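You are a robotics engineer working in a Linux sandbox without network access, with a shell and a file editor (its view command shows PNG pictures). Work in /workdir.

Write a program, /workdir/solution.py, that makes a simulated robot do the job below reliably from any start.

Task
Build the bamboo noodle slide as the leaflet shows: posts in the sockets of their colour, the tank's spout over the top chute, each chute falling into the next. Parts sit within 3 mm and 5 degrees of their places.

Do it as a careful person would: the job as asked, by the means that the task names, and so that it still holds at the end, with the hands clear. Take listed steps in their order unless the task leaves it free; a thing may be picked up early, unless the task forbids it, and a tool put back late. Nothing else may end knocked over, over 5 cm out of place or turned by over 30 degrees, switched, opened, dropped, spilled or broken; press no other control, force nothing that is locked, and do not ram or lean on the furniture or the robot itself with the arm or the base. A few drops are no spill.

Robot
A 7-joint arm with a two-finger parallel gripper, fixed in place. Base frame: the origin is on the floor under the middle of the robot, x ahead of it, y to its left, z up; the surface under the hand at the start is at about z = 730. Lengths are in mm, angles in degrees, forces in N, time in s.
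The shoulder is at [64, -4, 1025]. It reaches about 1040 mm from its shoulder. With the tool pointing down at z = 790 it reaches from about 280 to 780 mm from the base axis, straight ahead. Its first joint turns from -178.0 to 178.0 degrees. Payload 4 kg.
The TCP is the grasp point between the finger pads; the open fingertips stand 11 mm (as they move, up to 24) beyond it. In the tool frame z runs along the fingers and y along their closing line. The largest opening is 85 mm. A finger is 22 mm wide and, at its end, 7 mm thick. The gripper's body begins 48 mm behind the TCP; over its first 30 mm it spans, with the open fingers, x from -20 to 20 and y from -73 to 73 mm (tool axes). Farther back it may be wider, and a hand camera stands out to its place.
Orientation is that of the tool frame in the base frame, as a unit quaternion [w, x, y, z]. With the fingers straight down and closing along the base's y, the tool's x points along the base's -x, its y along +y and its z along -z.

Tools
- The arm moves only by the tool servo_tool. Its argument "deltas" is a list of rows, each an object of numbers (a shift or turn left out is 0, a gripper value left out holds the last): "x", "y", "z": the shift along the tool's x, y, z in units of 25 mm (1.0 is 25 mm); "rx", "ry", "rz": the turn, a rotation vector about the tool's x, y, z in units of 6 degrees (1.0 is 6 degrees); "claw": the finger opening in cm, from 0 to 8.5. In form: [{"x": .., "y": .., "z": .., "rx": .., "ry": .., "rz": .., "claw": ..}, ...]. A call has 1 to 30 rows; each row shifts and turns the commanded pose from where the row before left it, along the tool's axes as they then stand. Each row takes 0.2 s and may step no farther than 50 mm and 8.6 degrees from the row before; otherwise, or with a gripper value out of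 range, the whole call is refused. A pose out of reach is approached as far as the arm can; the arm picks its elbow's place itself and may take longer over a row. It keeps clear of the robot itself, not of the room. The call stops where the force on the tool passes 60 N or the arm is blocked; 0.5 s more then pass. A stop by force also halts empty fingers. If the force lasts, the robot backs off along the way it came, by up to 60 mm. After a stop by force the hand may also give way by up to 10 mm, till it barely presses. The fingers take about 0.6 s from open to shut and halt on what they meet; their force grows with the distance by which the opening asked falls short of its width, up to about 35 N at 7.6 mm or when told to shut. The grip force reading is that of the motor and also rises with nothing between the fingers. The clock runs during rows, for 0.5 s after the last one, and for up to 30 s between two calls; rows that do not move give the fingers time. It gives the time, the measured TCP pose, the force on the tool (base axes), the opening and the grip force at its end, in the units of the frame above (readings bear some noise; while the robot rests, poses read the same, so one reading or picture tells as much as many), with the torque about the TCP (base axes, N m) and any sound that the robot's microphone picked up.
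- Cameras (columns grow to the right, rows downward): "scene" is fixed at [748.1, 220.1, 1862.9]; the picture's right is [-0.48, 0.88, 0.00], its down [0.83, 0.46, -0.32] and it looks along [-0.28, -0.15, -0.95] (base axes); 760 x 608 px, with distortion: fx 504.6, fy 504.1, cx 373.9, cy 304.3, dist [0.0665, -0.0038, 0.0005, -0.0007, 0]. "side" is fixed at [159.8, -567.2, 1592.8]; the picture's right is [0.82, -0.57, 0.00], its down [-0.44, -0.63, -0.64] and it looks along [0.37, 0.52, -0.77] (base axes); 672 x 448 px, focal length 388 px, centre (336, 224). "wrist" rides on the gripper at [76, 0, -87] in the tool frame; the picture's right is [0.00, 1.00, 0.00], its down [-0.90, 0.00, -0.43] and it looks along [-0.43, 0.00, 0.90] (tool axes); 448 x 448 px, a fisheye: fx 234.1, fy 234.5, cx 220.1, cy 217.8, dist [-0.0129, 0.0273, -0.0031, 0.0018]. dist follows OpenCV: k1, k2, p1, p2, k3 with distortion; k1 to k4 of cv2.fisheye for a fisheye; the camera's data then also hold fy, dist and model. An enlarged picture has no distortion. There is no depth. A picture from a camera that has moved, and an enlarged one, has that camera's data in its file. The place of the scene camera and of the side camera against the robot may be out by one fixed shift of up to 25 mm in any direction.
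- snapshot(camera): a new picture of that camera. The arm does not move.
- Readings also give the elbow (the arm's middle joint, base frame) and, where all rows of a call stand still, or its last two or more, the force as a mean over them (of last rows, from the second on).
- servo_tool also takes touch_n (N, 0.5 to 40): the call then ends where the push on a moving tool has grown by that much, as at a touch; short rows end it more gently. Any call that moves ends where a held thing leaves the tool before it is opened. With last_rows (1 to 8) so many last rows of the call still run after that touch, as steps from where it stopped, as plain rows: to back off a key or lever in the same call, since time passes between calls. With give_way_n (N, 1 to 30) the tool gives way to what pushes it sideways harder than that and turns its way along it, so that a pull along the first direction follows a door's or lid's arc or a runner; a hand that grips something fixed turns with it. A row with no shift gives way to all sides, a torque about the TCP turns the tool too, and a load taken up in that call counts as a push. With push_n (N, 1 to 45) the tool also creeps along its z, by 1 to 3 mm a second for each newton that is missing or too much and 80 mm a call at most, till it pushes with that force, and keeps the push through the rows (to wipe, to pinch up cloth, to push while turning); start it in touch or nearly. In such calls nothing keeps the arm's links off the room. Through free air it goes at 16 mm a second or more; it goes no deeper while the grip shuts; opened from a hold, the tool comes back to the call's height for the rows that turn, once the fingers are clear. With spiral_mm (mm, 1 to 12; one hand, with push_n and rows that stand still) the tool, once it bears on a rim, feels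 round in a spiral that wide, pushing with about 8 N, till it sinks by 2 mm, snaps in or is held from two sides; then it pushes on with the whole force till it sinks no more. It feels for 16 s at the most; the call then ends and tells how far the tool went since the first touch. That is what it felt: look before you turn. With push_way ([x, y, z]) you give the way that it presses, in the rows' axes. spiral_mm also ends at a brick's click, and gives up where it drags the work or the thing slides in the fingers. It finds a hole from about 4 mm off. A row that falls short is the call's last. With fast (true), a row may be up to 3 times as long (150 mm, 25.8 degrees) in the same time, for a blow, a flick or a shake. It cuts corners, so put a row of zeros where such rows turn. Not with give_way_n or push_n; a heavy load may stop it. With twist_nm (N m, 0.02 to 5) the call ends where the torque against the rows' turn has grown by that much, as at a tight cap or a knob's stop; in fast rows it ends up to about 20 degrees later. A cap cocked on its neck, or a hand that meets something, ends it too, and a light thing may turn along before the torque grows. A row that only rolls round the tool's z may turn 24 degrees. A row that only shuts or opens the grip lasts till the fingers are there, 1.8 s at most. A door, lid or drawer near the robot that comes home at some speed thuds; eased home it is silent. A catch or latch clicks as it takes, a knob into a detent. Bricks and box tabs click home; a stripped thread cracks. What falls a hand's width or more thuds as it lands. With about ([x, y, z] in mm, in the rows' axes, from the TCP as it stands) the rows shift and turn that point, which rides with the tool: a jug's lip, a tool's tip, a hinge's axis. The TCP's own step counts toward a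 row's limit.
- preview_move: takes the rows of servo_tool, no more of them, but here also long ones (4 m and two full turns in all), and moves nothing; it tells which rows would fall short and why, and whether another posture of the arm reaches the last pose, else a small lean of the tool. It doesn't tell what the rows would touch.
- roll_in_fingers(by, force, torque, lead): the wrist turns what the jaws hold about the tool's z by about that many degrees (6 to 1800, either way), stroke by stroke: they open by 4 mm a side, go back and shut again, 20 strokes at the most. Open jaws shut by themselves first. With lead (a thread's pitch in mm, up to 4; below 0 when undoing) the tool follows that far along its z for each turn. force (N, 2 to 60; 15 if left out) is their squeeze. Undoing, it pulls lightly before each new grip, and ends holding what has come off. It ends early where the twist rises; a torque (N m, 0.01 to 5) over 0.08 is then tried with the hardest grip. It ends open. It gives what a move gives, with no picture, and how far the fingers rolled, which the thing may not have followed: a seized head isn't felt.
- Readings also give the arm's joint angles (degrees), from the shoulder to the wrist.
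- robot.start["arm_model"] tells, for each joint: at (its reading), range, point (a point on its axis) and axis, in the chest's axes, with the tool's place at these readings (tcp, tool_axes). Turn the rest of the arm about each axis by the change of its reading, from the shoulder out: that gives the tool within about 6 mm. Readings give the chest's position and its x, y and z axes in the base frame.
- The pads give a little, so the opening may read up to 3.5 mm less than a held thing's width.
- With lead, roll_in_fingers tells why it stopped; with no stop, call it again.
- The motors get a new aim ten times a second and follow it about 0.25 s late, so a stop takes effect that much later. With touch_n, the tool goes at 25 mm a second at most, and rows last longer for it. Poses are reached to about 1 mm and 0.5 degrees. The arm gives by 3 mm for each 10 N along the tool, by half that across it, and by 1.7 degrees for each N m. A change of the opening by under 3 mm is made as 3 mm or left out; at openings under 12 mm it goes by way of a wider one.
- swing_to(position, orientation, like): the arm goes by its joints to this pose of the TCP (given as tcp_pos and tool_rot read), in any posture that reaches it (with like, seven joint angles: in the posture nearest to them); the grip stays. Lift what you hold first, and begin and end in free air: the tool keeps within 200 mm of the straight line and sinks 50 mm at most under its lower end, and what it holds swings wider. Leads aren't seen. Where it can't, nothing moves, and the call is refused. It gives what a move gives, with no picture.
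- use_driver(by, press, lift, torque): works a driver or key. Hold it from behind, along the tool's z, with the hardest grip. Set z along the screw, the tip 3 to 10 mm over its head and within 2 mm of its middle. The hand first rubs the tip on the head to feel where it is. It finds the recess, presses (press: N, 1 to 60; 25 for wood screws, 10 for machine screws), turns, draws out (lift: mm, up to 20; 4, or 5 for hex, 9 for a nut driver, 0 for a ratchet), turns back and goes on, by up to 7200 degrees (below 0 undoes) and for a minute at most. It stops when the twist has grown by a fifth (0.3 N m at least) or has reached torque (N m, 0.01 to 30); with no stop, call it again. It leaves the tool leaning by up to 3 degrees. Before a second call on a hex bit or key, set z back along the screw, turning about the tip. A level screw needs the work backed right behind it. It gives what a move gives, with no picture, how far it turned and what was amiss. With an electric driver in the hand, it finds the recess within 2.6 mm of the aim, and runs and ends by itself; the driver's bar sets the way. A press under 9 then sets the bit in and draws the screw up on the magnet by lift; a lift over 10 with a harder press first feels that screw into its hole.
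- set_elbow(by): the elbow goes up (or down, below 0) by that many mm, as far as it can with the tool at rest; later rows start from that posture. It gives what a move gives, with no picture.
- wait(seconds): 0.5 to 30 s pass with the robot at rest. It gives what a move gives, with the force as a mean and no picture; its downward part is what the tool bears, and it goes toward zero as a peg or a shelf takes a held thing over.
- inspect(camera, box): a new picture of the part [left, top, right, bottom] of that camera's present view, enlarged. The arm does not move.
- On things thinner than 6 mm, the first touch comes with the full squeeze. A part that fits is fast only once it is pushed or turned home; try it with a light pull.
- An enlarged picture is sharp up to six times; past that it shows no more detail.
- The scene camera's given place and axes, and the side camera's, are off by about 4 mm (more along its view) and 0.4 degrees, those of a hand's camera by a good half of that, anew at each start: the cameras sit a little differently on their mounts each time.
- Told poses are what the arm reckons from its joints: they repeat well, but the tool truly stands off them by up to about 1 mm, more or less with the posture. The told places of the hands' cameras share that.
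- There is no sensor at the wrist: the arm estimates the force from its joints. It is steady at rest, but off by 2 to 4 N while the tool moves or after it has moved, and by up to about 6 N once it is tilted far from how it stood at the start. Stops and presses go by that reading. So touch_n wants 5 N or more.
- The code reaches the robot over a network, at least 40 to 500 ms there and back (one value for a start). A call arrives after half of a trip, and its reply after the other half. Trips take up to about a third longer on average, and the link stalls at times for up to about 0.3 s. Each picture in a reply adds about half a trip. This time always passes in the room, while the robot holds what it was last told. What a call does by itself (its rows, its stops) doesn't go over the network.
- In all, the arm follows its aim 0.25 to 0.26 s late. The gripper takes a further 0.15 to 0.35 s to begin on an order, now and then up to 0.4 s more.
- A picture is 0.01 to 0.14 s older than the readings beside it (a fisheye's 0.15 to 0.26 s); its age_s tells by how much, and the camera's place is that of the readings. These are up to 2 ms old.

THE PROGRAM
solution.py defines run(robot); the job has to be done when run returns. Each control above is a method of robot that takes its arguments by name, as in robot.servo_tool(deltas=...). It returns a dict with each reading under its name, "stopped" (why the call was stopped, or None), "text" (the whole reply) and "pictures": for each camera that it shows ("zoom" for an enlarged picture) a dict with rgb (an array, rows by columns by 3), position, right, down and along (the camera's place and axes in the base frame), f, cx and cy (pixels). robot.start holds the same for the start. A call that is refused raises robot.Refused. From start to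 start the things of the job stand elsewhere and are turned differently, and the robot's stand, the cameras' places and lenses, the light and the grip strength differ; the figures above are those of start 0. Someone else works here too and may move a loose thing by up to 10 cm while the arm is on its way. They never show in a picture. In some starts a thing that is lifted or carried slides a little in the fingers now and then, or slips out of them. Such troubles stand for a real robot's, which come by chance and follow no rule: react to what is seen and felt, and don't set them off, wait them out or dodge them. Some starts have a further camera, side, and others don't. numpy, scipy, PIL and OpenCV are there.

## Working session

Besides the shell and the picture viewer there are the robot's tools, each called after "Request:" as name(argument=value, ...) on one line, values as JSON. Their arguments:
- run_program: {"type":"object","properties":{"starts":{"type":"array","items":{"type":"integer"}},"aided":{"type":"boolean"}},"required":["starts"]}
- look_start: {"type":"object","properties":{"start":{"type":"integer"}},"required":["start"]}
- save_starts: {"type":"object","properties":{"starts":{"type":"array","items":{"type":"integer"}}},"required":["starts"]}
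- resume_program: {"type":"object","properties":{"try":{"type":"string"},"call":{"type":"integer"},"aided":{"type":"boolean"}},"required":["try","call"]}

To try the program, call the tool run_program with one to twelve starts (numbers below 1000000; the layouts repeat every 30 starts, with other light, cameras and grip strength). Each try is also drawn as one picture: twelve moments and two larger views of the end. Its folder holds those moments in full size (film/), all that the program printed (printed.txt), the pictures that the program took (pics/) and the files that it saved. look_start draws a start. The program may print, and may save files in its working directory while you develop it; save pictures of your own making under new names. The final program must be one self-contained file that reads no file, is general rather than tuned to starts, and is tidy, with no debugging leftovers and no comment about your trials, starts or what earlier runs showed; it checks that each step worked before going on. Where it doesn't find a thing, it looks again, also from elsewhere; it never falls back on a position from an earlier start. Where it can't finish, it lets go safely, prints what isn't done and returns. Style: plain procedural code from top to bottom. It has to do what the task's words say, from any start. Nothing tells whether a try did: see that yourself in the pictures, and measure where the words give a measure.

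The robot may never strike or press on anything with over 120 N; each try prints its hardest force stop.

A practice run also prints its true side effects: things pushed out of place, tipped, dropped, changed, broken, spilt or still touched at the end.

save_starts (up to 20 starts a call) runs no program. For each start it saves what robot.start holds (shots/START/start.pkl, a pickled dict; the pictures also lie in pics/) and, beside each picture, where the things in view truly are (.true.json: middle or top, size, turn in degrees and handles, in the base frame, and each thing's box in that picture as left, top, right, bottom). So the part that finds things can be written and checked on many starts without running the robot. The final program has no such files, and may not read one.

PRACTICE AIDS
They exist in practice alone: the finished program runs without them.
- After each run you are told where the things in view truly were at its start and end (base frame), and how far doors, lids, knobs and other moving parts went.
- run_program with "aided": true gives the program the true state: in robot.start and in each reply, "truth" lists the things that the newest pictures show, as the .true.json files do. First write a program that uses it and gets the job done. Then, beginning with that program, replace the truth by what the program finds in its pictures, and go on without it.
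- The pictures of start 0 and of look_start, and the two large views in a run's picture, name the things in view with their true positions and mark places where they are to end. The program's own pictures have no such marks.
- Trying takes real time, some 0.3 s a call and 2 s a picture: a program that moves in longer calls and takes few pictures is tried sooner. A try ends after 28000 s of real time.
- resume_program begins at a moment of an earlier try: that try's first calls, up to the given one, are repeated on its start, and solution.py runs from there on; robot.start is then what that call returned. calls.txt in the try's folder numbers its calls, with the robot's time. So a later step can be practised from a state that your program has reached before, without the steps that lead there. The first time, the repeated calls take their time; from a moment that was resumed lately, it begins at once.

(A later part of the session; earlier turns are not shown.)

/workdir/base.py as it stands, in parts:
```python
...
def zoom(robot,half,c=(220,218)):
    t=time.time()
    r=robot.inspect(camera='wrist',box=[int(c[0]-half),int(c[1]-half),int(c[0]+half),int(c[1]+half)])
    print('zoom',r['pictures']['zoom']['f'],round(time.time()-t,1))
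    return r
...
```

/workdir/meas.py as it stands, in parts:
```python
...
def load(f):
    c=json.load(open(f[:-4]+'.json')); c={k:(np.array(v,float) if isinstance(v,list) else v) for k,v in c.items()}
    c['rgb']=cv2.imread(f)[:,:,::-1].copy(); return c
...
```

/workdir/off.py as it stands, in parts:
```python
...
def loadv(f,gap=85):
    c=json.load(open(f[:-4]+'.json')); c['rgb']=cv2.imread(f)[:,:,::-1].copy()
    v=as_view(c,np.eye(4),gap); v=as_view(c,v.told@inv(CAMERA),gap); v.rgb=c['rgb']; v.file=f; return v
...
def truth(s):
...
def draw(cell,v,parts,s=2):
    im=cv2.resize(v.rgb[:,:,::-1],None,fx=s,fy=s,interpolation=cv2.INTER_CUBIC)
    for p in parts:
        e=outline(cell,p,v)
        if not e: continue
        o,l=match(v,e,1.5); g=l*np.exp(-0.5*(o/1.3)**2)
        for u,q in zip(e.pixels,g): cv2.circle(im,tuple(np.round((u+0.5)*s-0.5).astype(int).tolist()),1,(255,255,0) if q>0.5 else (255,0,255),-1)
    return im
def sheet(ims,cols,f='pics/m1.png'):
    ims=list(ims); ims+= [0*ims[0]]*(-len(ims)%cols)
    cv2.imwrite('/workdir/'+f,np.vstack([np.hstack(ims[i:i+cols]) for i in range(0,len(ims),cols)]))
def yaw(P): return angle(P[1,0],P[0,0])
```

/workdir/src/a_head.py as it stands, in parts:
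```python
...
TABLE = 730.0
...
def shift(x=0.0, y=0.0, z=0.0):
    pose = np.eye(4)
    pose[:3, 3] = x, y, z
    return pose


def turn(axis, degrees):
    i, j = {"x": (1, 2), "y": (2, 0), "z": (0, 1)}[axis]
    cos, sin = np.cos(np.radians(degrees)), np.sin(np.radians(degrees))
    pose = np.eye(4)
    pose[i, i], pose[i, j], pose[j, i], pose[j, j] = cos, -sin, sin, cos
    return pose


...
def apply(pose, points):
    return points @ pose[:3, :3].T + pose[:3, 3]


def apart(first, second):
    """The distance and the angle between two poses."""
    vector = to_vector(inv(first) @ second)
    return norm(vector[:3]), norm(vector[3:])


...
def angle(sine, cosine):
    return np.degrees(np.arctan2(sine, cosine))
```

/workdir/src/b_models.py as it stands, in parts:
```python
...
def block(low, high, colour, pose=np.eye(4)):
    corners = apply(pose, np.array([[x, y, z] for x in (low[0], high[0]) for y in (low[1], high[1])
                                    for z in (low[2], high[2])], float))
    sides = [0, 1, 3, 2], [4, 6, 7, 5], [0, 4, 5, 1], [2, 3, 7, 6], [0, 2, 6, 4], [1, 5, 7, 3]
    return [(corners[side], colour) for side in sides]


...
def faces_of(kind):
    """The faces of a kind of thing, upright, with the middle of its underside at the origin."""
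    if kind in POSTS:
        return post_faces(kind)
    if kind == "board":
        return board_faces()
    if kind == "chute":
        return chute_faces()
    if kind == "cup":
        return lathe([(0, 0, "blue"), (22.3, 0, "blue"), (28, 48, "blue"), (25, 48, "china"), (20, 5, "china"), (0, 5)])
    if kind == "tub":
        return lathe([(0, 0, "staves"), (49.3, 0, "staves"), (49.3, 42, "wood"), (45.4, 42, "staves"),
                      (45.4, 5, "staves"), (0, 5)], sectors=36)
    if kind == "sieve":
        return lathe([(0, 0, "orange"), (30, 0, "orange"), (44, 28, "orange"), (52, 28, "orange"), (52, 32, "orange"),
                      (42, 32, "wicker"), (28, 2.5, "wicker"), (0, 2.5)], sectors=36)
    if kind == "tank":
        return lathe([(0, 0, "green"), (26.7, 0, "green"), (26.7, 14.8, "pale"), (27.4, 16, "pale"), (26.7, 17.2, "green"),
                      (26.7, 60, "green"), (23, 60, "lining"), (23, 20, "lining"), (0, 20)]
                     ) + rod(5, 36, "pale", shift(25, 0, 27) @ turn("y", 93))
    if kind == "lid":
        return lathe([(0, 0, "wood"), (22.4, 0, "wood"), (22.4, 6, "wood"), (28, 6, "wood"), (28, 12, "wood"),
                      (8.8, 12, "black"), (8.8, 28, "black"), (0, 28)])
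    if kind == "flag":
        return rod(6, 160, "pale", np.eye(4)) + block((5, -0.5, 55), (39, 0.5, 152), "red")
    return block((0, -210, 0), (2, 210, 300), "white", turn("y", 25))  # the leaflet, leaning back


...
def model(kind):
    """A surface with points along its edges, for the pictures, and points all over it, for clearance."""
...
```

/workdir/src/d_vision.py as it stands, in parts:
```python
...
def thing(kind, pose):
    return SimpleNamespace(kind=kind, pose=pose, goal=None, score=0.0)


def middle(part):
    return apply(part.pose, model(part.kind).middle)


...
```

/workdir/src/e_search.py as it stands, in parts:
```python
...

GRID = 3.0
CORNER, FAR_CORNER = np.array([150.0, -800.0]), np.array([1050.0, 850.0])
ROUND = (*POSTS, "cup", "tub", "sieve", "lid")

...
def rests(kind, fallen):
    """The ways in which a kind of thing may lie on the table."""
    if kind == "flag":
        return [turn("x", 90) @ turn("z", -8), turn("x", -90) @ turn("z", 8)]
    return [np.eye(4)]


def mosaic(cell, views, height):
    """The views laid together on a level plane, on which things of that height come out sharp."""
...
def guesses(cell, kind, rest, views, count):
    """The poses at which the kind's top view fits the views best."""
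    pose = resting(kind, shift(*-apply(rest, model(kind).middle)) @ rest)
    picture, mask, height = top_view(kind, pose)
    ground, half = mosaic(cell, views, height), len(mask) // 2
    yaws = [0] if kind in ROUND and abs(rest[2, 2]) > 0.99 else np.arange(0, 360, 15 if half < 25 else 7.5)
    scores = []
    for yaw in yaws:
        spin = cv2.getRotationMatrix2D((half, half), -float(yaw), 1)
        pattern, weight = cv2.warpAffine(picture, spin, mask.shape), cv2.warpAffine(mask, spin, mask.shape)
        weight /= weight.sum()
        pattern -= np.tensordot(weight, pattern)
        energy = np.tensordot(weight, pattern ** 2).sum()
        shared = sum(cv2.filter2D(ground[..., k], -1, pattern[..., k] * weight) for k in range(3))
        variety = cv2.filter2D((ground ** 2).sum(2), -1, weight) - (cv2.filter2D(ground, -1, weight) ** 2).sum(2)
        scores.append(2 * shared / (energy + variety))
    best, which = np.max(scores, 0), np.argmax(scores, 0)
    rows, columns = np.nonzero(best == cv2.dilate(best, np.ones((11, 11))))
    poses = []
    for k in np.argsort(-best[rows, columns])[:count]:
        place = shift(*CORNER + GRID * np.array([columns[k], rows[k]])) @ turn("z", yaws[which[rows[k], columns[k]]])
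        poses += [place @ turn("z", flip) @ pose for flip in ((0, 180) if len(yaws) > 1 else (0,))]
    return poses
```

View /workdir/pics/m1.png

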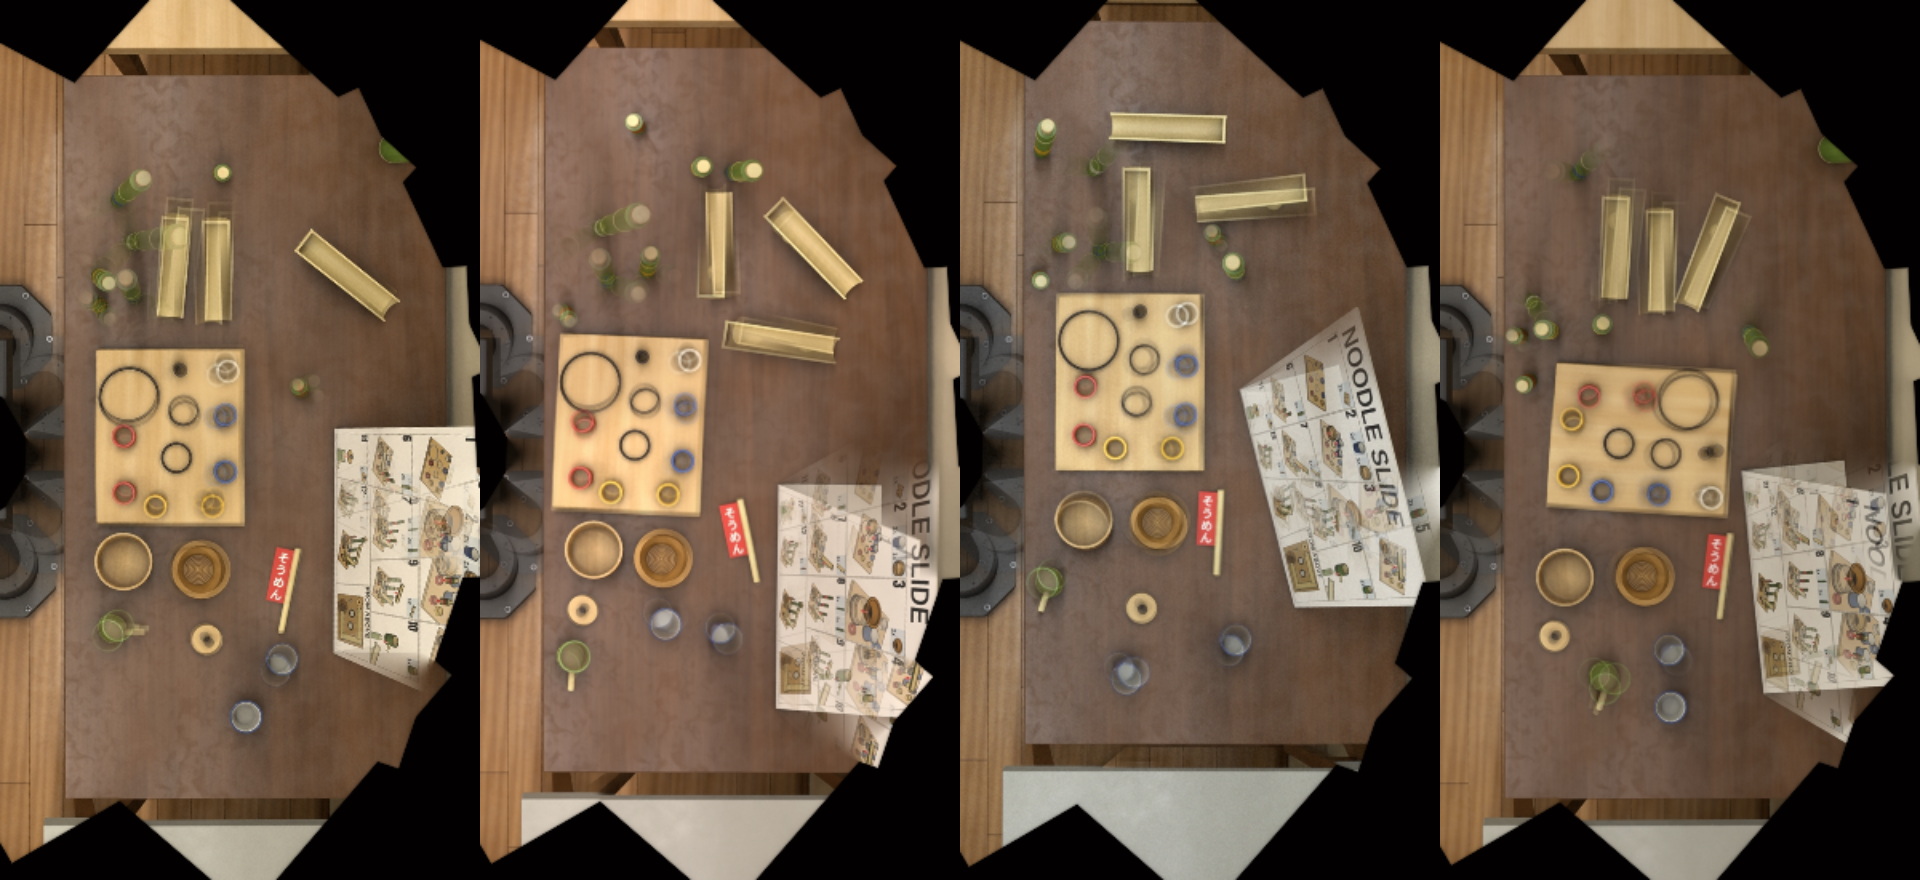

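```bash
cd /workdir && python3 - <<'EOF'
s=open('src/e_search.py').read()
s=s.replace("ground, half = mosaic(cell, views, height), len(mask) // 2","ground, half = mosaic(cell, views, 0 if kind == \"leaflet\" else height), len(mask) // 2")
s+='''def overlap(first, second):
    """Whether two things would be in each other's place."""
    reach = model(first.kind).radius + model(second.kind).radius
    if norm(middle(first) - middle(second)) > reach:
        return False
    shape = model(second.kind)
    points = apply(inv(second.pose) @ first.pose, model(first.kind).cloud)
    return ((points > shape.low + 3) & (points < shape.high - 3)).all(1).mean() > 0.1


def search(cell, kinds, views, fallen=False):
    """Add the things of these kinds that the views show to the cell. Gives the kinds not found."""
    options = []
    for kind in dict.fromkeys(kinds):
        for rest in rests(kind, fallen):
            for pose in guesses(cell, kind, rest, views, kinds.count(kind) + (1 if model(kind).radius > 150 else 4)):
                options.append(thing(kind, pose))
                fit(cell, options[-1], views, doubt=6 + model(kind).radius / 12)
    missing = list(kinds)
    for option in sorted(options, key=lambda option: -option.score):
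        if option.kind in missing and option.score > FOUND and not any(
                overlap(option, other) or overlap(other, option) for other in cell.things):
            cell.things.append(option)
            missing.remove(option.kind)
    cell.options = options
    return missing


'''
s=s.replace('GRID = 3.0\n','GRID = 3.0\nFOUND = 0.4  # the least score of a thing that is there\n')
open('src/e_search.py','w').write(s)
EOF
cat > t_search.py <<'EOF'
from off import *
ALL=['leaflet','cup','cup','tub','sieve','red','red','yellow','yellow','blue','blue','white','chute','chute','chute','tank','lid','flag']
for run in sys.argv[1:]:
    s=int(run.split('start')[1])
    V=[loadv(f) for f in sorted(glob.glob(f'{run}/pics/*zoom.png'))]
    cell=SimpleNamespace(mount=np.eye(4),things=[]); T=truth(s)
    t=time.time(); print(run,search(cell,['board'],V[:10]),time.time()-t,[round(o.score,2) for o in cell.options])
    fit(cell,cell.things[0],V[10:],doubt=8,mount_spread=np.array([4,4,4,.4,.4,.4]))
    t=time.time(); print(search(cell,ALL,V[:10]),time.time()-t)
    for p in cell.things:
        d=[o for o in T if o.kind==p.kind and norm(o.pose[:3,3]-p.pose[:3,3])<30]
        rest=[round(o.score,2) for o in cell.options if o.kind==p.kind and not any(q is o for q in cell.things) and not any(q.kind==o.kind and apart(q.pose,o.pose)[0]<5 and (apart(q.pose,o.pose)[1]<10 or o.kind in ROUND) for q in cell.things)]
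        print('  ',p.kind,round(p.score,2),p.edges,p.pose[:3,3], (p.pose[:3,3]-d[0].pose[:3,3],round((yaw(p.pose)-yaw(d[0].pose)+180)%360-180) if p.kind not in ROUND else '') if d else '??',sorted(rest)[::-1][:3])
    pickle.dump((cell.mount,[(p.kind,p.pose) for p in cell.things]),open(f'{run}/found.pkl','wb'))
    if s==13: sheet([draw(cell,V[i],cell.things) for i in (1,7,8,9)],2)
EOF
python3 t_search.py runs/012_start*
```

```text
runs/012_start0 [] 6.023435592651367 [np.float64(0.59), np.float64(0.13), np.float64(0.15), np.float64(0.09)]
[] 15.52202820777893
   board 0.76 6271 [432.7   53.68 730.  ] (array([ 0.7 , -0.32,  0.  ]), 0) []
   chute 0.88 455 [767.45 373.7  730.  ] (array([ 1.45, -0.3 ,  0.  ]), 0) [np.float64(0.68), np.float64(0.46), np.float64(0.43)]
   chute 0.87 860 [592.16 389.46 730.  ] (array([0.16, 0.46, 0.  ]), 0) [np.float64(0.68), np.float64(0.46), np.float64(0.43)]
   lid 0.85 327 [ 341.58 -295.56  730.  ] (array([-1.42, -0.56,  0.  ]), '') [np.float64(0.23), np.float64(0.21), np.float64(0.19)]
   sieve 0.79 795 [ 488.87 -199.7   730.  ] (array([-1.13, -0.7 , -0.  ]), '') [np.float64(0.41), np.float64(0.11), np.float64(0.1)]
   tub 0.78 463 [ 367.02 -186.2   730.  ] (array([-0.98, -1.2 , -0.  ]), '') [np.float64(0.42), np.float64(0.06), 0]
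   chute 0.76 886 [711.9  213.25 730.  ] (array([ 0.9 , -0.75, -0.  ]), 0) [np.float64(0.68), np.float64(0.46), np.float64(0.43)]
   flag 0.73 438 [ 667.38 -243.39  735.94] ?? [np.float64(0.52), np.float64(0.13), np.float64(0.12)]
   blue 0.66 277 [620.84 525.56 730.  ] (array([0.84, 0.56, 0.  ]), '') [np.float64(0.33), np.float64(0.13), np.float64(0.11)]
   yellow 0.66 312 [558.67 532.47 730.  ] (array([ 0.67,  0.47, -0.  ]), '') [np.float64(0.27), np.float64(0.23), np.float64(0.19)]
   red 0.65 316 [310.45 261.51 730.  ] (array([ 0.45, -0.49,  0.  ]), '') [np.float64(0.36), np.float64(0.19), np.float64(0.13)]
   yellow 0.65 655 [461.99 342.73 730.  ] (array([-0.01, -0.27,  0.  ]), '') [np.float64(0.27), np.float64(0.23), np.float64(0.19)]
   white 0.64 529 [373.22 421.45 730.  ] (array([ 0.22, -0.55,  0.  ]), '') [np.float64(0.38), np.float64(0.28), np.float64(0.18)]
   blue 0.62 538 [389.82 322.8  730.  ] (array([-0.18, -0.2 ,  0.  ]), '') [np.float64(0.33), np.float64(0.13), np.float64(0.11)]
   tank 0.59 378 [ 320.13 -381.53  730.  ] (array([-1.76, -0.51, -0.  ]), 0) [np.float64(0.1), np.float64(0.08), np.float64(0.08)]
   cup 0.58 470 [ 490.51 -313.46  730.  ] (array([-1.49, -0.46, -0.  ]), '') [np.float64(0.15), np.float64(0.09), np.float64(0.08)]
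   cup 0.57 385 [ 597.12 -339.22  730.  ] ?? [np.float64(0.15), np.float64(0.09), np.float64(0.08)]
   red 0.47 178 [444.49 610.48 730.  ] (array([ 0.49,  0.48, -0.  ]), '') [np.float64(0.36), np.float64(0.19), np.float64(0.13)]
   leaflet 0.43 167 [986.81  34.31 730.85] ?? [np.float64(0.42), np.float64(0.09), 0]
runs/012_start13 [] 5.267772912979126 [np.float64(0.6), np.float64(0.15), np.float64(0.14), np.float64(0.09)]
['white'] 15.852531433105469
   board 0.77 6208 [468.25  29.39 730.  ] (array([ 0.25, -0.61,  0.  ]), 0) []
   chute 0.87 496 [791.65 327.1  730.  ] (array([ 0.65, -0.9 , -0.  ]), 0) [np.float64(0.53), np.float64(0.49), np.float64(0.45)]
   chute 0.85 929 [549.57 344.86 730.  ] (array([-0.43, -1.14, -0.  ]), 0) [np.float64(0.53), np.float64(0.49), np.float64(0.45)]
   sieve 0.85 759 [ 520.08 -219.92  730.  ] (array([ 0.08,  0.08, -0.  ]), '') [np.float64(0.34), np.float64(0.13), np.float64(0.11)]
   chute 0.81 1006 [473.3  351.07 730.  ] (array([-0.7 , -1.93,  0.  ]), 0) [np.float64(0.53), np.float64(0.49), np.float64(0.45)]
   lid 0.81 460 [ 534.37 -349.69  730.  ] (array([ 0.37,  0.31, -0.  ]), '') [np.float64(0.28), np.float64(0.25), np.float64(0.16)]
   red 0.77 603 [711.94 118.26 730.  ] (array([-0.06,  0.26,  0.  ]), '') [np.float64(0.29), np.float64(0.18), np.float64(0.13)]
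   flag 0.76 455 [ 675.06 -337.56  735.94] ?? [np.float64(0.6), np.float64(0.57), np.float64(0.37)]
   tub 0.76 527 [ 383.96 -206.3   730.  ] (array([ 0.96, -0.3 , -0.  ]), '') [np.float64(0.46), np.float64(0.1), 0]
   red 0.75 399 [561.74 523.51 730.  ] (array([-1.26, -0.49, -0.  ]), '') [np.float64(0.29), np.float64(0.18), np.float64(0.13)]
   blue 0.65 445 [370.54 474.31 730.  ] (array([-0.46, -0.69, -0.  ]), '') [np.float64(0.33), np.float64(0.23), np.float64(0.17)]
   yellow 0.63 365 [335.55 276.31 730.  ] (array([-0.45, -0.69,  0.  ]), '') [np.float64(0.54), np.float64(0.31), np.float64(0.29)]
   cup 0.63 265 [ 669.76 -393.15  730.  ] ?? [np.float64(0.22), np.float64(0.09), np.float64(0.07)]
   tank 0.6 434 [ 358.91 -330.32  730.  ] (array([-0.1 , -0.92, -0.  ]), 0) [np.float64(0.49), np.float64(0.09), np.float64(0.07)]
   blue 0.56 517 [399.09 294.43 730.  ] (array([ 0.09, -0.57,  0.  ]), '') [np.float64(0.33), np.float64(0.23), np.float64(0.17)]
   cup 0.54 210 [ 607.46 -491.09  730.  ] (array([0.46, 0.91, 0.  ]), '') [np.float64(0.22), np.float64(0.09), np.float64(0.07)]
   yellow 0.52 415 [333.63 330.5  730.  ] (array([-0.37, -0.5 ,  0.  ]), '') [np.float64(0.54), np.float64(0.31), np.float64(0.29)]
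   leaflet 0.49 123 [501.6  706.3  730.85] ?? [np.float64(0.35), np.float64(0.22), np.float64(0.14)]
runs/012_start2 [] 5.4489922523498535 [np.float64(0.61), np.float64(0.14), np.float64(0.14), np.float64(0.1)]
['white'] 15.77482008934021
   board 0.77 6285 [467.99 131.53 730.  ] (array([-0.01,  1.53, -0.  ]), 0) []
   chute 0.87 665 [686.43 467.78 730.  ] (array([-2.57,  0.78,  0.  ]), 0) [np.float64(0.74), np.float64(0.46), np.float64(0.43)]
   sieve 0.86 669 [ 518.54 -131.53  730.  ] (array([ 0.54,  1.47, -0.  ]), '') [np.float64(0.45), np.float64(0.12), np.float64(0.09)]
   chute 0.86 927 [483.   432.17 730.  ] (array([-1.  , -0.83,  0.  ]), 0) [np.float64(0.74), np.float64(0.46), np.float64(0.43)]
   chute 0.84 325 [534.61 600.57 730.  ] (array([-2.39,  0.57,  0.  ]), 0) [np.float64(0.74), np.float64(0.46), np.float64(0.43)]
   lid 0.8 614 [ 487.92 -290.93  730.  ] (array([-0.08,  2.07,  0.  ]), '') [np.float64(0.23), np.float64(0.19), np.float64(0.16)]
   flag 0.78 419 [ 628.39 -229.8   735.94] ?? [np.float64(0.57), np.float64(0.2), np.float64(0.11)]
   tub 0.77 411 [ 384.06 -133.44  730.  ] (array([0.06, 1.56, 0.  ]), '') [np.float64(0.43), np.float64(0.29), np.float64(0.07)]
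   blue 0.7 327 [667.2 337.1 730. ] (array([-0.8,  1.1, -0. ]), '') [np.float64(0.28), np.float64(0.24), np.float64(0.19)]
   yellow 0.7 177 [302.74 566.17 730.  ] (array([-0.26,  0.17,  0.  ]), '') [np.float64(0.4), np.float64(0.33), np.float64(0.31)]
   red 0.66 424 [626.9  401.22 730.  ] (array([-1.1 ,  0.22,  0.  ]), '') [np.float64(0.32), np.float64(0.29), np.float64(0.15)]
   yellow 0.65 510 [334.23 391.99 730.  ] (array([-0.77,  0.99,  0.  ]), '') [np.float64(0.4), np.float64(0.33), np.float64(0.31)]
   red 0.64 296 [296.46 327.87 730.  ] (array([-0.54,  0.87,  0.  ]), '') [np.float64(0.32), np.float64(0.29), np.float64(0.15)]
   cup 0.63 380 [ 457.64 -408.    730.  ] (array([0.64, 2.  , 0.  ]), '') [np.float64(0.11), np.float64(0.1), np.float64(0.07)]
   blue 0.61 590 [411.87 377.09 730.  ] (array([-0.13,  1.09,  0.  ]), '') [np.float64(0.28), np.float64(0.24), np.float64(0.19)]
   cup 0.59 334 [ 658.15 -359.32  730.  ] ?? [np.float64(0.11), np.float64(0.1), np.float64(0.07)]
   tank 0.55 297 [ 317.1  -243.37  730.  ] (array([ 0.84,  1.46, -0.  ]), 0) [np.float64(0.42), np.float64(0.4), np.float64(0.15)]
   leaflet 0.49 142 [ 586.89 -590.17  730.85] ?? [np.float64(0.46), np.float64(0.06), np.float64(0.02)]
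runs/012_start7 [] 5.869801759719849 [np.float64(0.7), np.float64(0.13), np.float64(0.18), np.float64(0.1)]
[] 17.204026222229004
   board 0.76 6296 [525.57  25.51 730.  ] (array([ 0.57,  0.51, -0.  ]), 1) []
   chute 0.89 680 [652.49 366.27 730.  ] (array([-1.51, -1.73,  0.  ]), 0) [np.float64(0.53), np.float64(0.5), np.float64(0.46)]
   chute 0.88 988 [478.07 383.9  730.  ] (array([ 0.07, -2.1 ,  0.  ]), 0) [np.float64(0.53), np.float64(0.5), np.float64(0.46)]
   chute 0.88 933 [555.7  361.25 730.  ] (array([-0.3 , -1.75,  0.  ]), 0) [np.float64(0.53), np.float64(0.5), np.float64(0.46)]
   lid 0.85 393 [ 362.76 -344.15  730.  ] (array([-0.24, -0.15, -0.  ]), '') [np.float64(0.22), np.float64(0.15), np.float64(0.14)]
   sieve 0.84 751 [ 527.02 -232.17  730.  ] (array([ 0.02, -0.17,  0.  ]), '') [np.float64(0.33), np.float64(0.14), np.float64(0.11)]
   flag 0.8 430 [ 672.96 -311.73  735.94] ?? [np.float64(0.62), np.float64(0.58), np.float64(0.28)]
   blue 0.77 503 [729.98 225.05 730.  ] (array([-0.02,  0.05, -0.  ]), '') [np.float64(0.46), np.float64(0.26), np.float64(0.14)]
   tub 0.76 623 [ 386.2  -234.22  730.  ] (array([ 0.2 , -1.22, -0.  ]), '') [np.float64(0.37), np.float64(0.3), 0]
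   blue 0.72 395 [407.34 523.87 730.  ] (array([-0.66, -0.13,  0.  ]), '') [np.float64(0.46), np.float64(0.26), np.float64(0.14)]
   yellow 0.7 560 [449.92 236.45 730.  ] (array([-0.08, -0.55,  0.  ]), '') [np.float64(0.37), np.float64(0.25), np.float64(0.22)]
   red 0.69 386 [316.53 134.48 730.  ] (array([-0.47, -0.52,  0.  ]), '') [np.float64(0.33), np.float64(0.26), np.float64(0.11)]
   red 0.67 321 [300.17 218.71 730.  ] (array([ 0.17, -0.29,  0.  ]), '') [np.float64(0.33), np.float64(0.26), np.float64(0.11)]
   white 0.63 299 [322.62 282.96 730.  ] (array([ 0.62, -0.04, -0.  ]), '') [np.float64(0.48), np.float64(0.4), np.float64(0.15)]
   tank 0.61 413 [ 454.05 -418.05  730.  ] (array([-0.06,  0.46, -0.  ]), 0) [np.float64(0.47), np.float64(0.09), np.float64(0.07)]
   cup 0.57 337 [ 580.86 -474.63  730.  ] (array([-0.14,  0.37, -0.  ]), '') [np.float64(0.21), np.float64(0.14), np.float64(0.08)]
   cup 0.56 378 [ 578.36 -377.08  730.  ] ?? [np.float64(0.21), np.float64(0.14), np.float64(0.08)]
   leaflet 0.54 104 [985.14 202.94 730.85] ?? [np.float64(0.31), np.float64(0.11), 0]
   yellow 0.4 224 [357.93 228.22 730.  ] (array([-0.07,  0.22,  0.  ]), '') [np.float64(0.37), np.float64(0.25), np.float64(0.22)]
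```

```bash
cd /workdir && cat > t_leaf.py <<'EOF'
from off import *
import off
def px(x,y,i): return CORNER[0]+(x-480*i)/1.6*3, FAR_CORNER[1]-y/1.6*3
init={13:(px(335,428,0),px(334,652,0)),0:(px(779,485,1),px(777,708,1)),2:(px(1240,390,2),px(1295,606,2)),7:(px(1742,471,3),px(1764,692,3))}
ims=[]
for s,(a,b) in init.items():
    run=f'runs/012_start{s}'; V=[loadv(f) for f in sorted(glob.glob(f'{run}/pics/*zoom.png'))][:10]
    mount,_=pickle.load(open(run+'/found.pkl','rb')); cell=SimpleNamespace(mount=mount,things=[])
    a,b=np.array(a),np.array(b); d=a-b
    for lean in (12,18,24):
        p=thing('leaflet',shift(*(a+b)/2,TABLE)@turn('z',angle(d[1],d[0])-90)@turn('y',lean-25))
        for k in range(2): fit(cell,p,V,spread=np.array([10,10,.01,.01,10,5]),frame=p.pose,doubt=10)
        print(s,lean,round(p.score,2),p.edges,p.pose[:3,3],25+np.degrees(np.arcsin(-p.pose[2,0])),yaw(p.pose))
    ims+=[draw(cell,V[i],[p],1) for i in (6,7,8,9)]
sheet(ims,4)
EOF
python3 t_leaf.py
```

```text
13 12 0.6 412 [ 775.05 -165.49  729.51] 12.360002057561394 -0.2851951717175598
13 18 0.68 369 [ 775.03 -164.99  729.73] 19.804257907080384 -0.2723332836301766
13 24 0.85 312 [ 774.95 -164.38  729.97] 28.24347610257757 -0.26553520376928214
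0 12 0.56 525 [ 705.91 -268.03  729.31] 12.025449206150842 -0.8138251480282459
0 18 0.54 538 [ 705.78 -268.75  729.64] 18.937156979652677 -0.7813604302024795
0 24 0.65 492 [ 705.62 -269.52  729.92] 24.240128819338896 -0.8128178785848278
2 12 0.41 573 [724.72 -87.21 729.41] 13.429299684080528 14.118976544423287
2 18 0.45 562 [724.63 -86.89 729.65] 17.651730084347854 14.086635378817872
2 24 0.57 509 [724.18 -86.49 729.95] 25.54074803301642 14.298685445528305
7 12 0.5 534 [ 735.04 -241.12  729.57] 13.403175046949045 5.316418075886769
7 18 0.5 531 [ 734.97 -241.78  729.77] 19.46648855257679 5.282039361349612
7 24 0.68 476 [ 733.85 -242.91  730.09] 29.174462007645147 5.734471363849193
```

View /workdir/pics/m1.png

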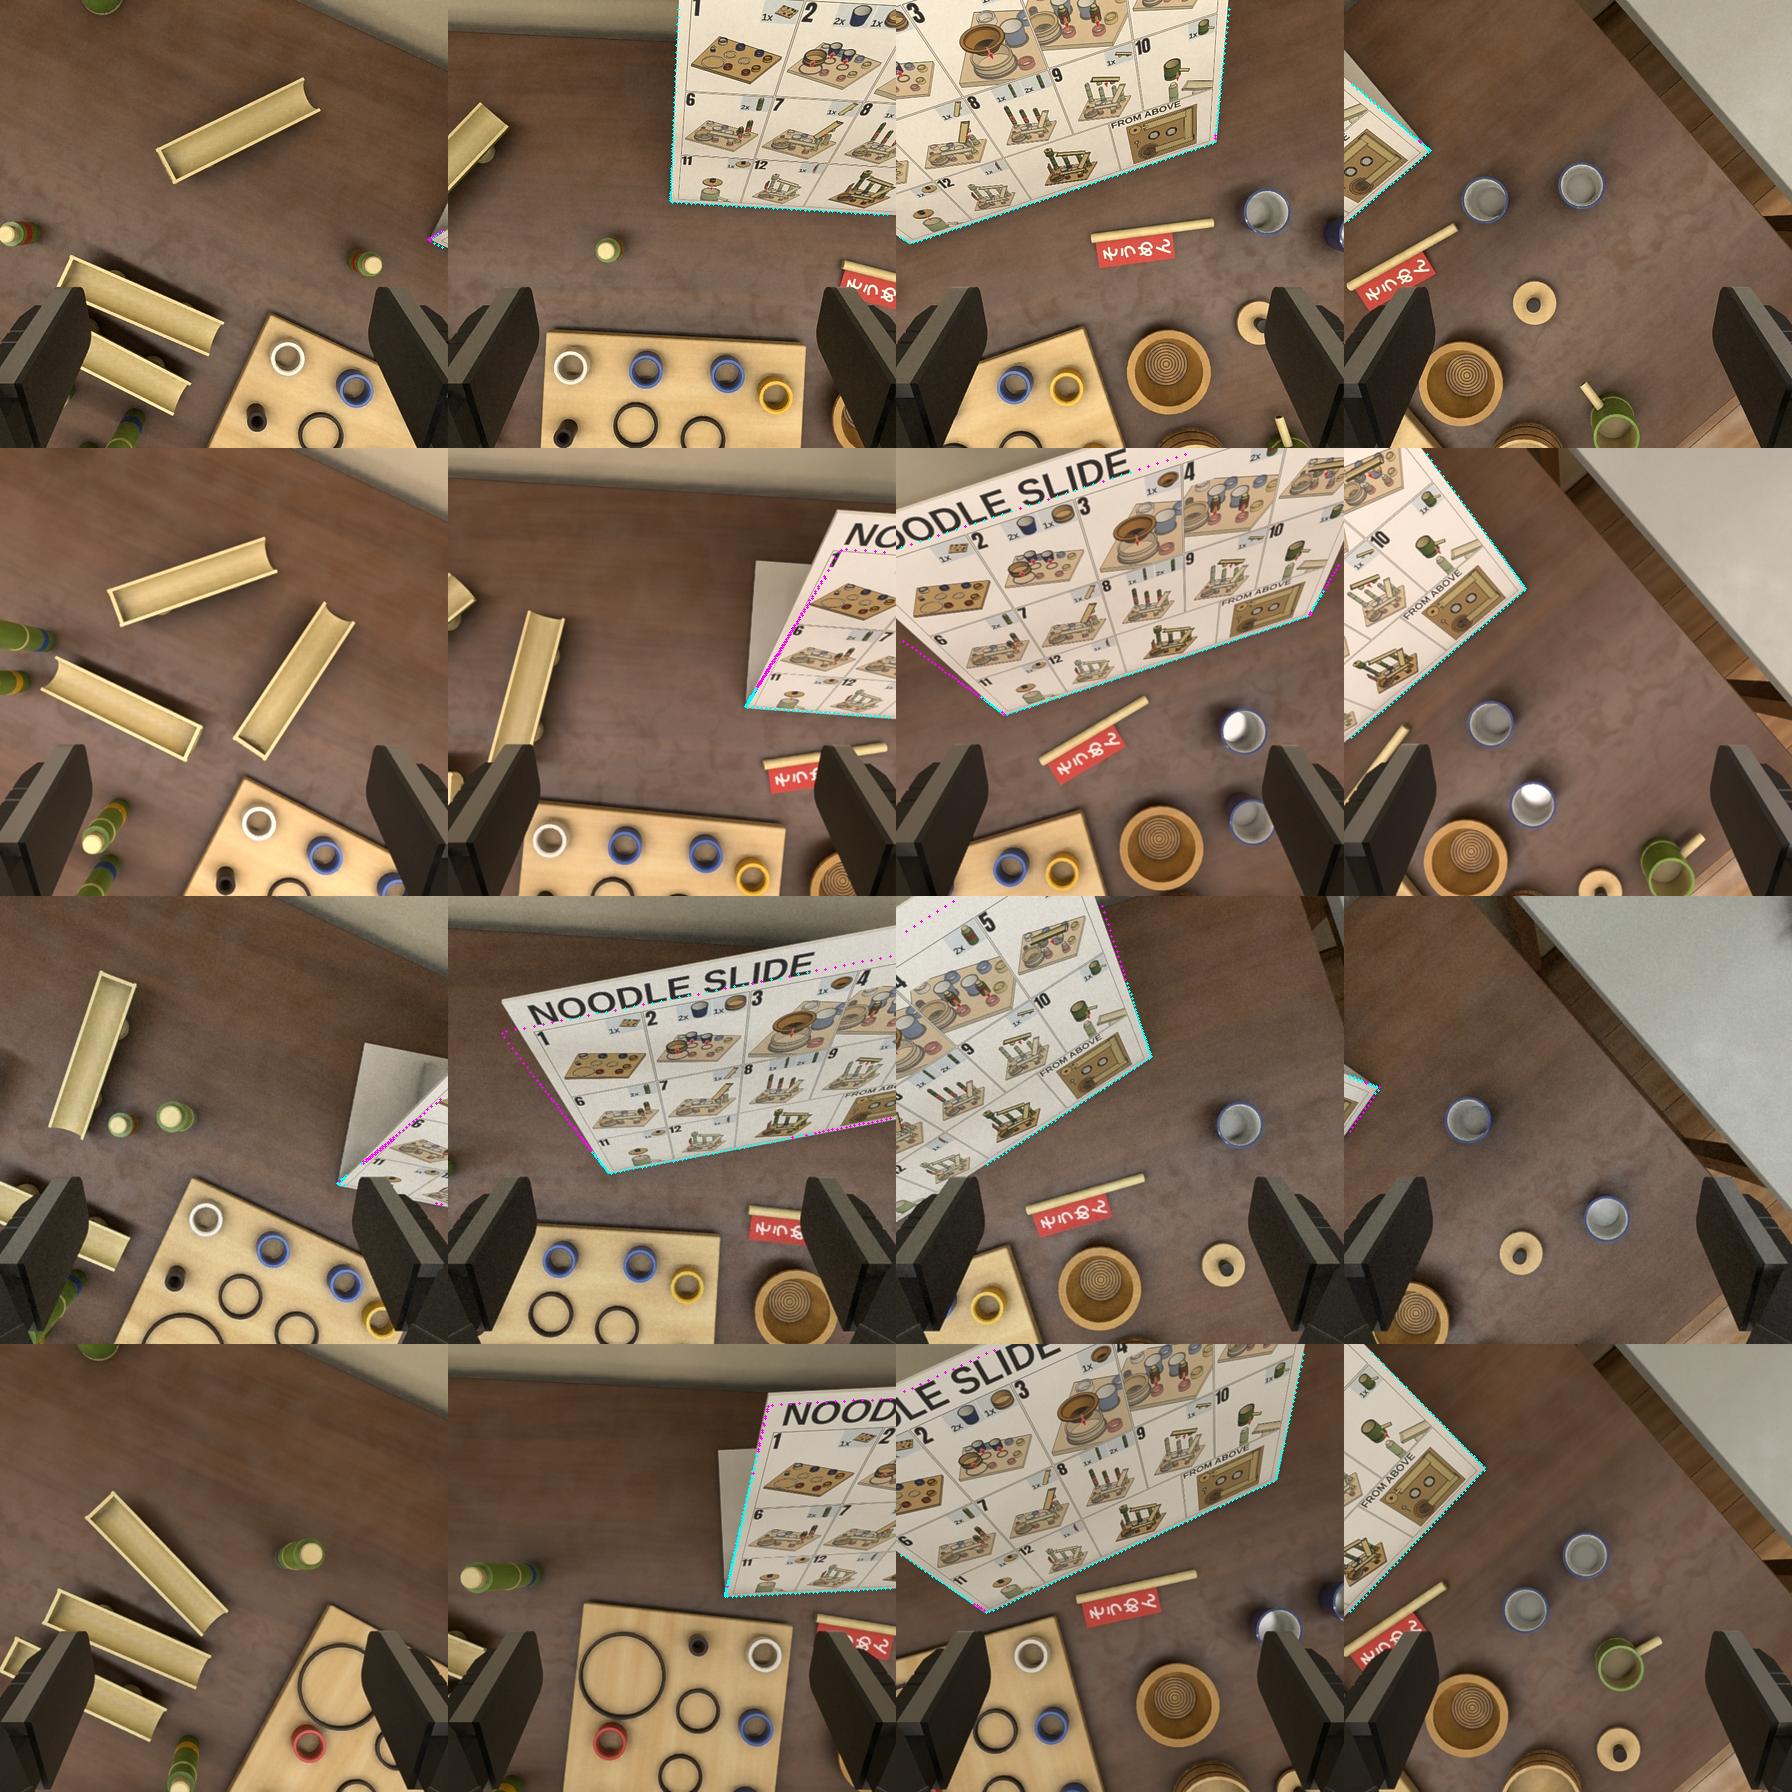

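```bash
cd /workdir && python3 - <<'EOF'
s=open('src/b_models.py').read()
s=s.replace('''    return block((0, -210, 0), (2, 210, 300), "white", turn("y", 25))  # the leaflet, leaning back
''','''    sheet = [face for y in range(-210, 210, 105) for face in block((0, y, 0), (1, y + 105, 312), "white", turn("y", 30))]
    return sheet + block((2, -210, 0), (185, 210, 1), "china")  # the leaflet, leaning back over its foot
''').replace('''    sheet = [face for y in range(-210, 210, 105) for face in block((0, y, 0), (1, y + 105, 312), "white", turn("y", 30))]
    return sheet +''','''    sheet = block((0, -210, 0), (1, 210, 312), "white", turn("y", 30))
    return sheet +''')
open('src/b_models.py','w').write(s)
s=open('t_leaf.py').read().replace('(12,18,24)','(28,30,32)').replace('lean-25','lean-30').replace('25+np','30+np')
open('t_leaf.py','w').write(s)
EOF
python3 t_leaf.py; cat > t_leaf2.py <<'EOF'
from off import *
for run in sorted(glob.glob('runs/012*')):
    V=[loadv(f) for f in sorted(glob.glob(f'{run}/pics/*zoom.png'))][:10]
    mount,_=pickle.load(open(run+'/found.pkl','rb')); cell=SimpleNamespace(mount=mount,things=[])
    t=time.time(); G=guesses(cell,'leaflet',np.eye(4),V,6); print(run,time.time()-t)
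    for P in G:
        p=thing('leaflet',P); fit(cell,p,V,doubt=25); print('  ',P[:2,3],round(yaw(P)),'->',p.pose[:2,3],round(yaw(p.pose)),round(p.score,2),p.edges)
EOF
python3 t_leaf2.py
```

```text
13 28 0.88 337 [ 774.96 -164.7   729.93] 28.814489239015558 -0.26575763510891703
13 30 0.88 337 [ 774.96 -164.7   730.01] 28.83675543686954 -0.26848485179832454
13 32 0.88 337 [ 774.95 -164.7   730.09] 28.859475006132655 -0.27102261606791805
0 28 0.76 513 [ 705.51 -269.82  729.88] 28.103353324985633 -0.8126268652463505
0 30 0.77 513 [ 705.48 -269.81  729.99] 28.100691710752503 -0.8042153526546362
0 32 0.77 513 [ 705.48 -269.82  730.01] 28.09685886119734 -0.8053791119965285
2 28 0.74 588 [724.29 -85.9  729.9 ] 28.483279327781258 14.026543112769378
2 30 0.74 588 [724.28 -85.9  729.99] 28.47648833782732 14.022121939163632
2 32 0.74 588 [724.28 -85.9  730.02] 28.475920746533752 14.020126290285711
7 28 0.74 496 [ 733.88 -242.48  729.9 ] 28.90259624400281 5.746930391425535
7 30 0.74 496 [ 733.88 -242.47  729.98] 28.896696994225668 5.745315209608585
7 32 0.75 496 [ 733.88 -242.45  730.1 ] 28.885595488502513 5.742329160106273
runs/012_start0 3.3448009490966797
   [ 480.  -416.5] -90 -> [ 480.28 -407.18] -89 0.09 443
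   [ 480.  -601.5] 90 -> [ 479.68 -598.96] 90 0.22 671
   [ 699.5 -272. ] 0 -> [ 705.49 -268.85] -1 0.71 510
   [ 884.5 -272. ] 180 -> [ 890.59 -271.15] 179 0.57 843
   [ 417.  -416.5] -90 -> [ 425.22 -406.41] -94 0.04 414
   [ 417.  -601.5] 90 -> [ 413.54 -598.72] 90 0.16 670
   [486.  577.5] 90 -> [481.88 577.12] 90 0.26 242
   [486.  762.5] -90 -> [482.32 758.3 ] -90 0.23 405
   [459.  762.5] -90 -> [482.32 758.31] -90 0.23 405
   [459.  577.5] 90 -> [481.85 577.96] 90 0.26 242
   [522.  762.5] -90 -> [524.15 758.3 ] -90 0.13 419
   [522.  577.5] 90 -> [515.51 575.19] 87 0.02 231
runs/012_start13 3.0413265228271484
   [ 486.  -464.5] -90 -> [ 482.91 -471.02] -90 0.13 334
   [ 486.  -649.5] 90 -> [ 483.04 -648.24] 90 0.21 676
   [ 956.5 -167. ] 180 -> [ 959.92 -165.51] 180 0.65 692
   [ 771.5 -167. ] 0 -> [ 774.94 -164.6 ] 0 0.85 337
   [486.  526.5] 90 -> [479.72 529.27] 90 0.3 338
   [486.  711.5] -90 -> [478.99 706.49] -90 0.23 598
   [ 429.  -464.5] -90 -> [ 423.17 -475.82] -87 0.08 310
   [ 429.  -649.5] 90 -> [ 413.58 -647.78] 89 0.1 646
   [990.   51.5] -90 -> [985.56  46.9 ] -90 0.54 391
   [ 990.  -133.5] 90 -> [ 985.01 -139.27] 90 0.58 359
   [525.  708.5] -90 -> [520.56 706.74] -90 0.15 564
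   [525.  523.5] 90 -> [532.67 520.77] 97 0.05 342
runs/012_start2 3.0067598819732666
   [ 686.5 -800. ] 180 -> [ 690.01 -800.55] 180 0.41 152
   [ 501.5 -800. ] 0 -> [ 497.66 -800.16] 0 0.43 150
   [ 591.  -587.5] -90 -> [ 594.97 -590.43] -90 0.43 160
   [ 591.  -772.5] 90 -> [ 594.26 -775.28] 90 0.43 327
   [ 486.  -362.5] -90 -> [ 478.64 -349.92] -88 0.11 497
   [ 486.  -547.5] 90 -> [ 481.74 -546.51] 90 0.32 680
   [ 420.  -362.5] -90 -> [ 424.61 -356.12] -90 0.06 456
   [ 420.  -547.5] 90 -> [ 418.84 -546.46] 90 0.25 640
   [ 804.65 -106.94] 15 -> [ 809.55 -108.29] 16 0.09 347
   [983.35 -59.06] -165 -> [980.24 -67.17] -168 0.17 659
   [899.35 -41.06] -165 -> [903.37 -40.71] -166 0.56 820
   [720.65 -88.94] 15 -> [724.01 -86.29] 14 0.66 589
runs/012_start7 2.9233601093292236
   [ 913.71 -226.93] -173 -> [ 918.85 -224.63] -175 0.58 850
   [ 730.29 -251.07] 7 -> [ 733.83 -242.49] 6 0.69 495
   [ 483.  -467.5] -90 -> [ 482.02 -468.83] -90 0.13 338
   [ 483.  -652.5] 90 -> [ 481.79 -648.04] 90 0.2 678
   [477.  939.5] -90 -> [477.08 943.02] -90 0.91 112
   [477.  754.5] 90 -> [476.99 758.26] 90 0.85 56
   [552.  939.5] -90 -> [552.09 942.97] -90 0.91 110
   [552.  754.5] 90 -> [552.01 758.2 ] 90 0.84 55
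   [501.  939.5] -90 -> [501.09 943.01] -90 0.91 112
   [501.  754.5] 90 -> [501.   758.24] 90 0.85 56
   [504.  939.5] -90 -> [504.08 942.99] -90 0.91 110
   [504.  754.5] 90 -> [504.   758.22] 90 0.84 55
```

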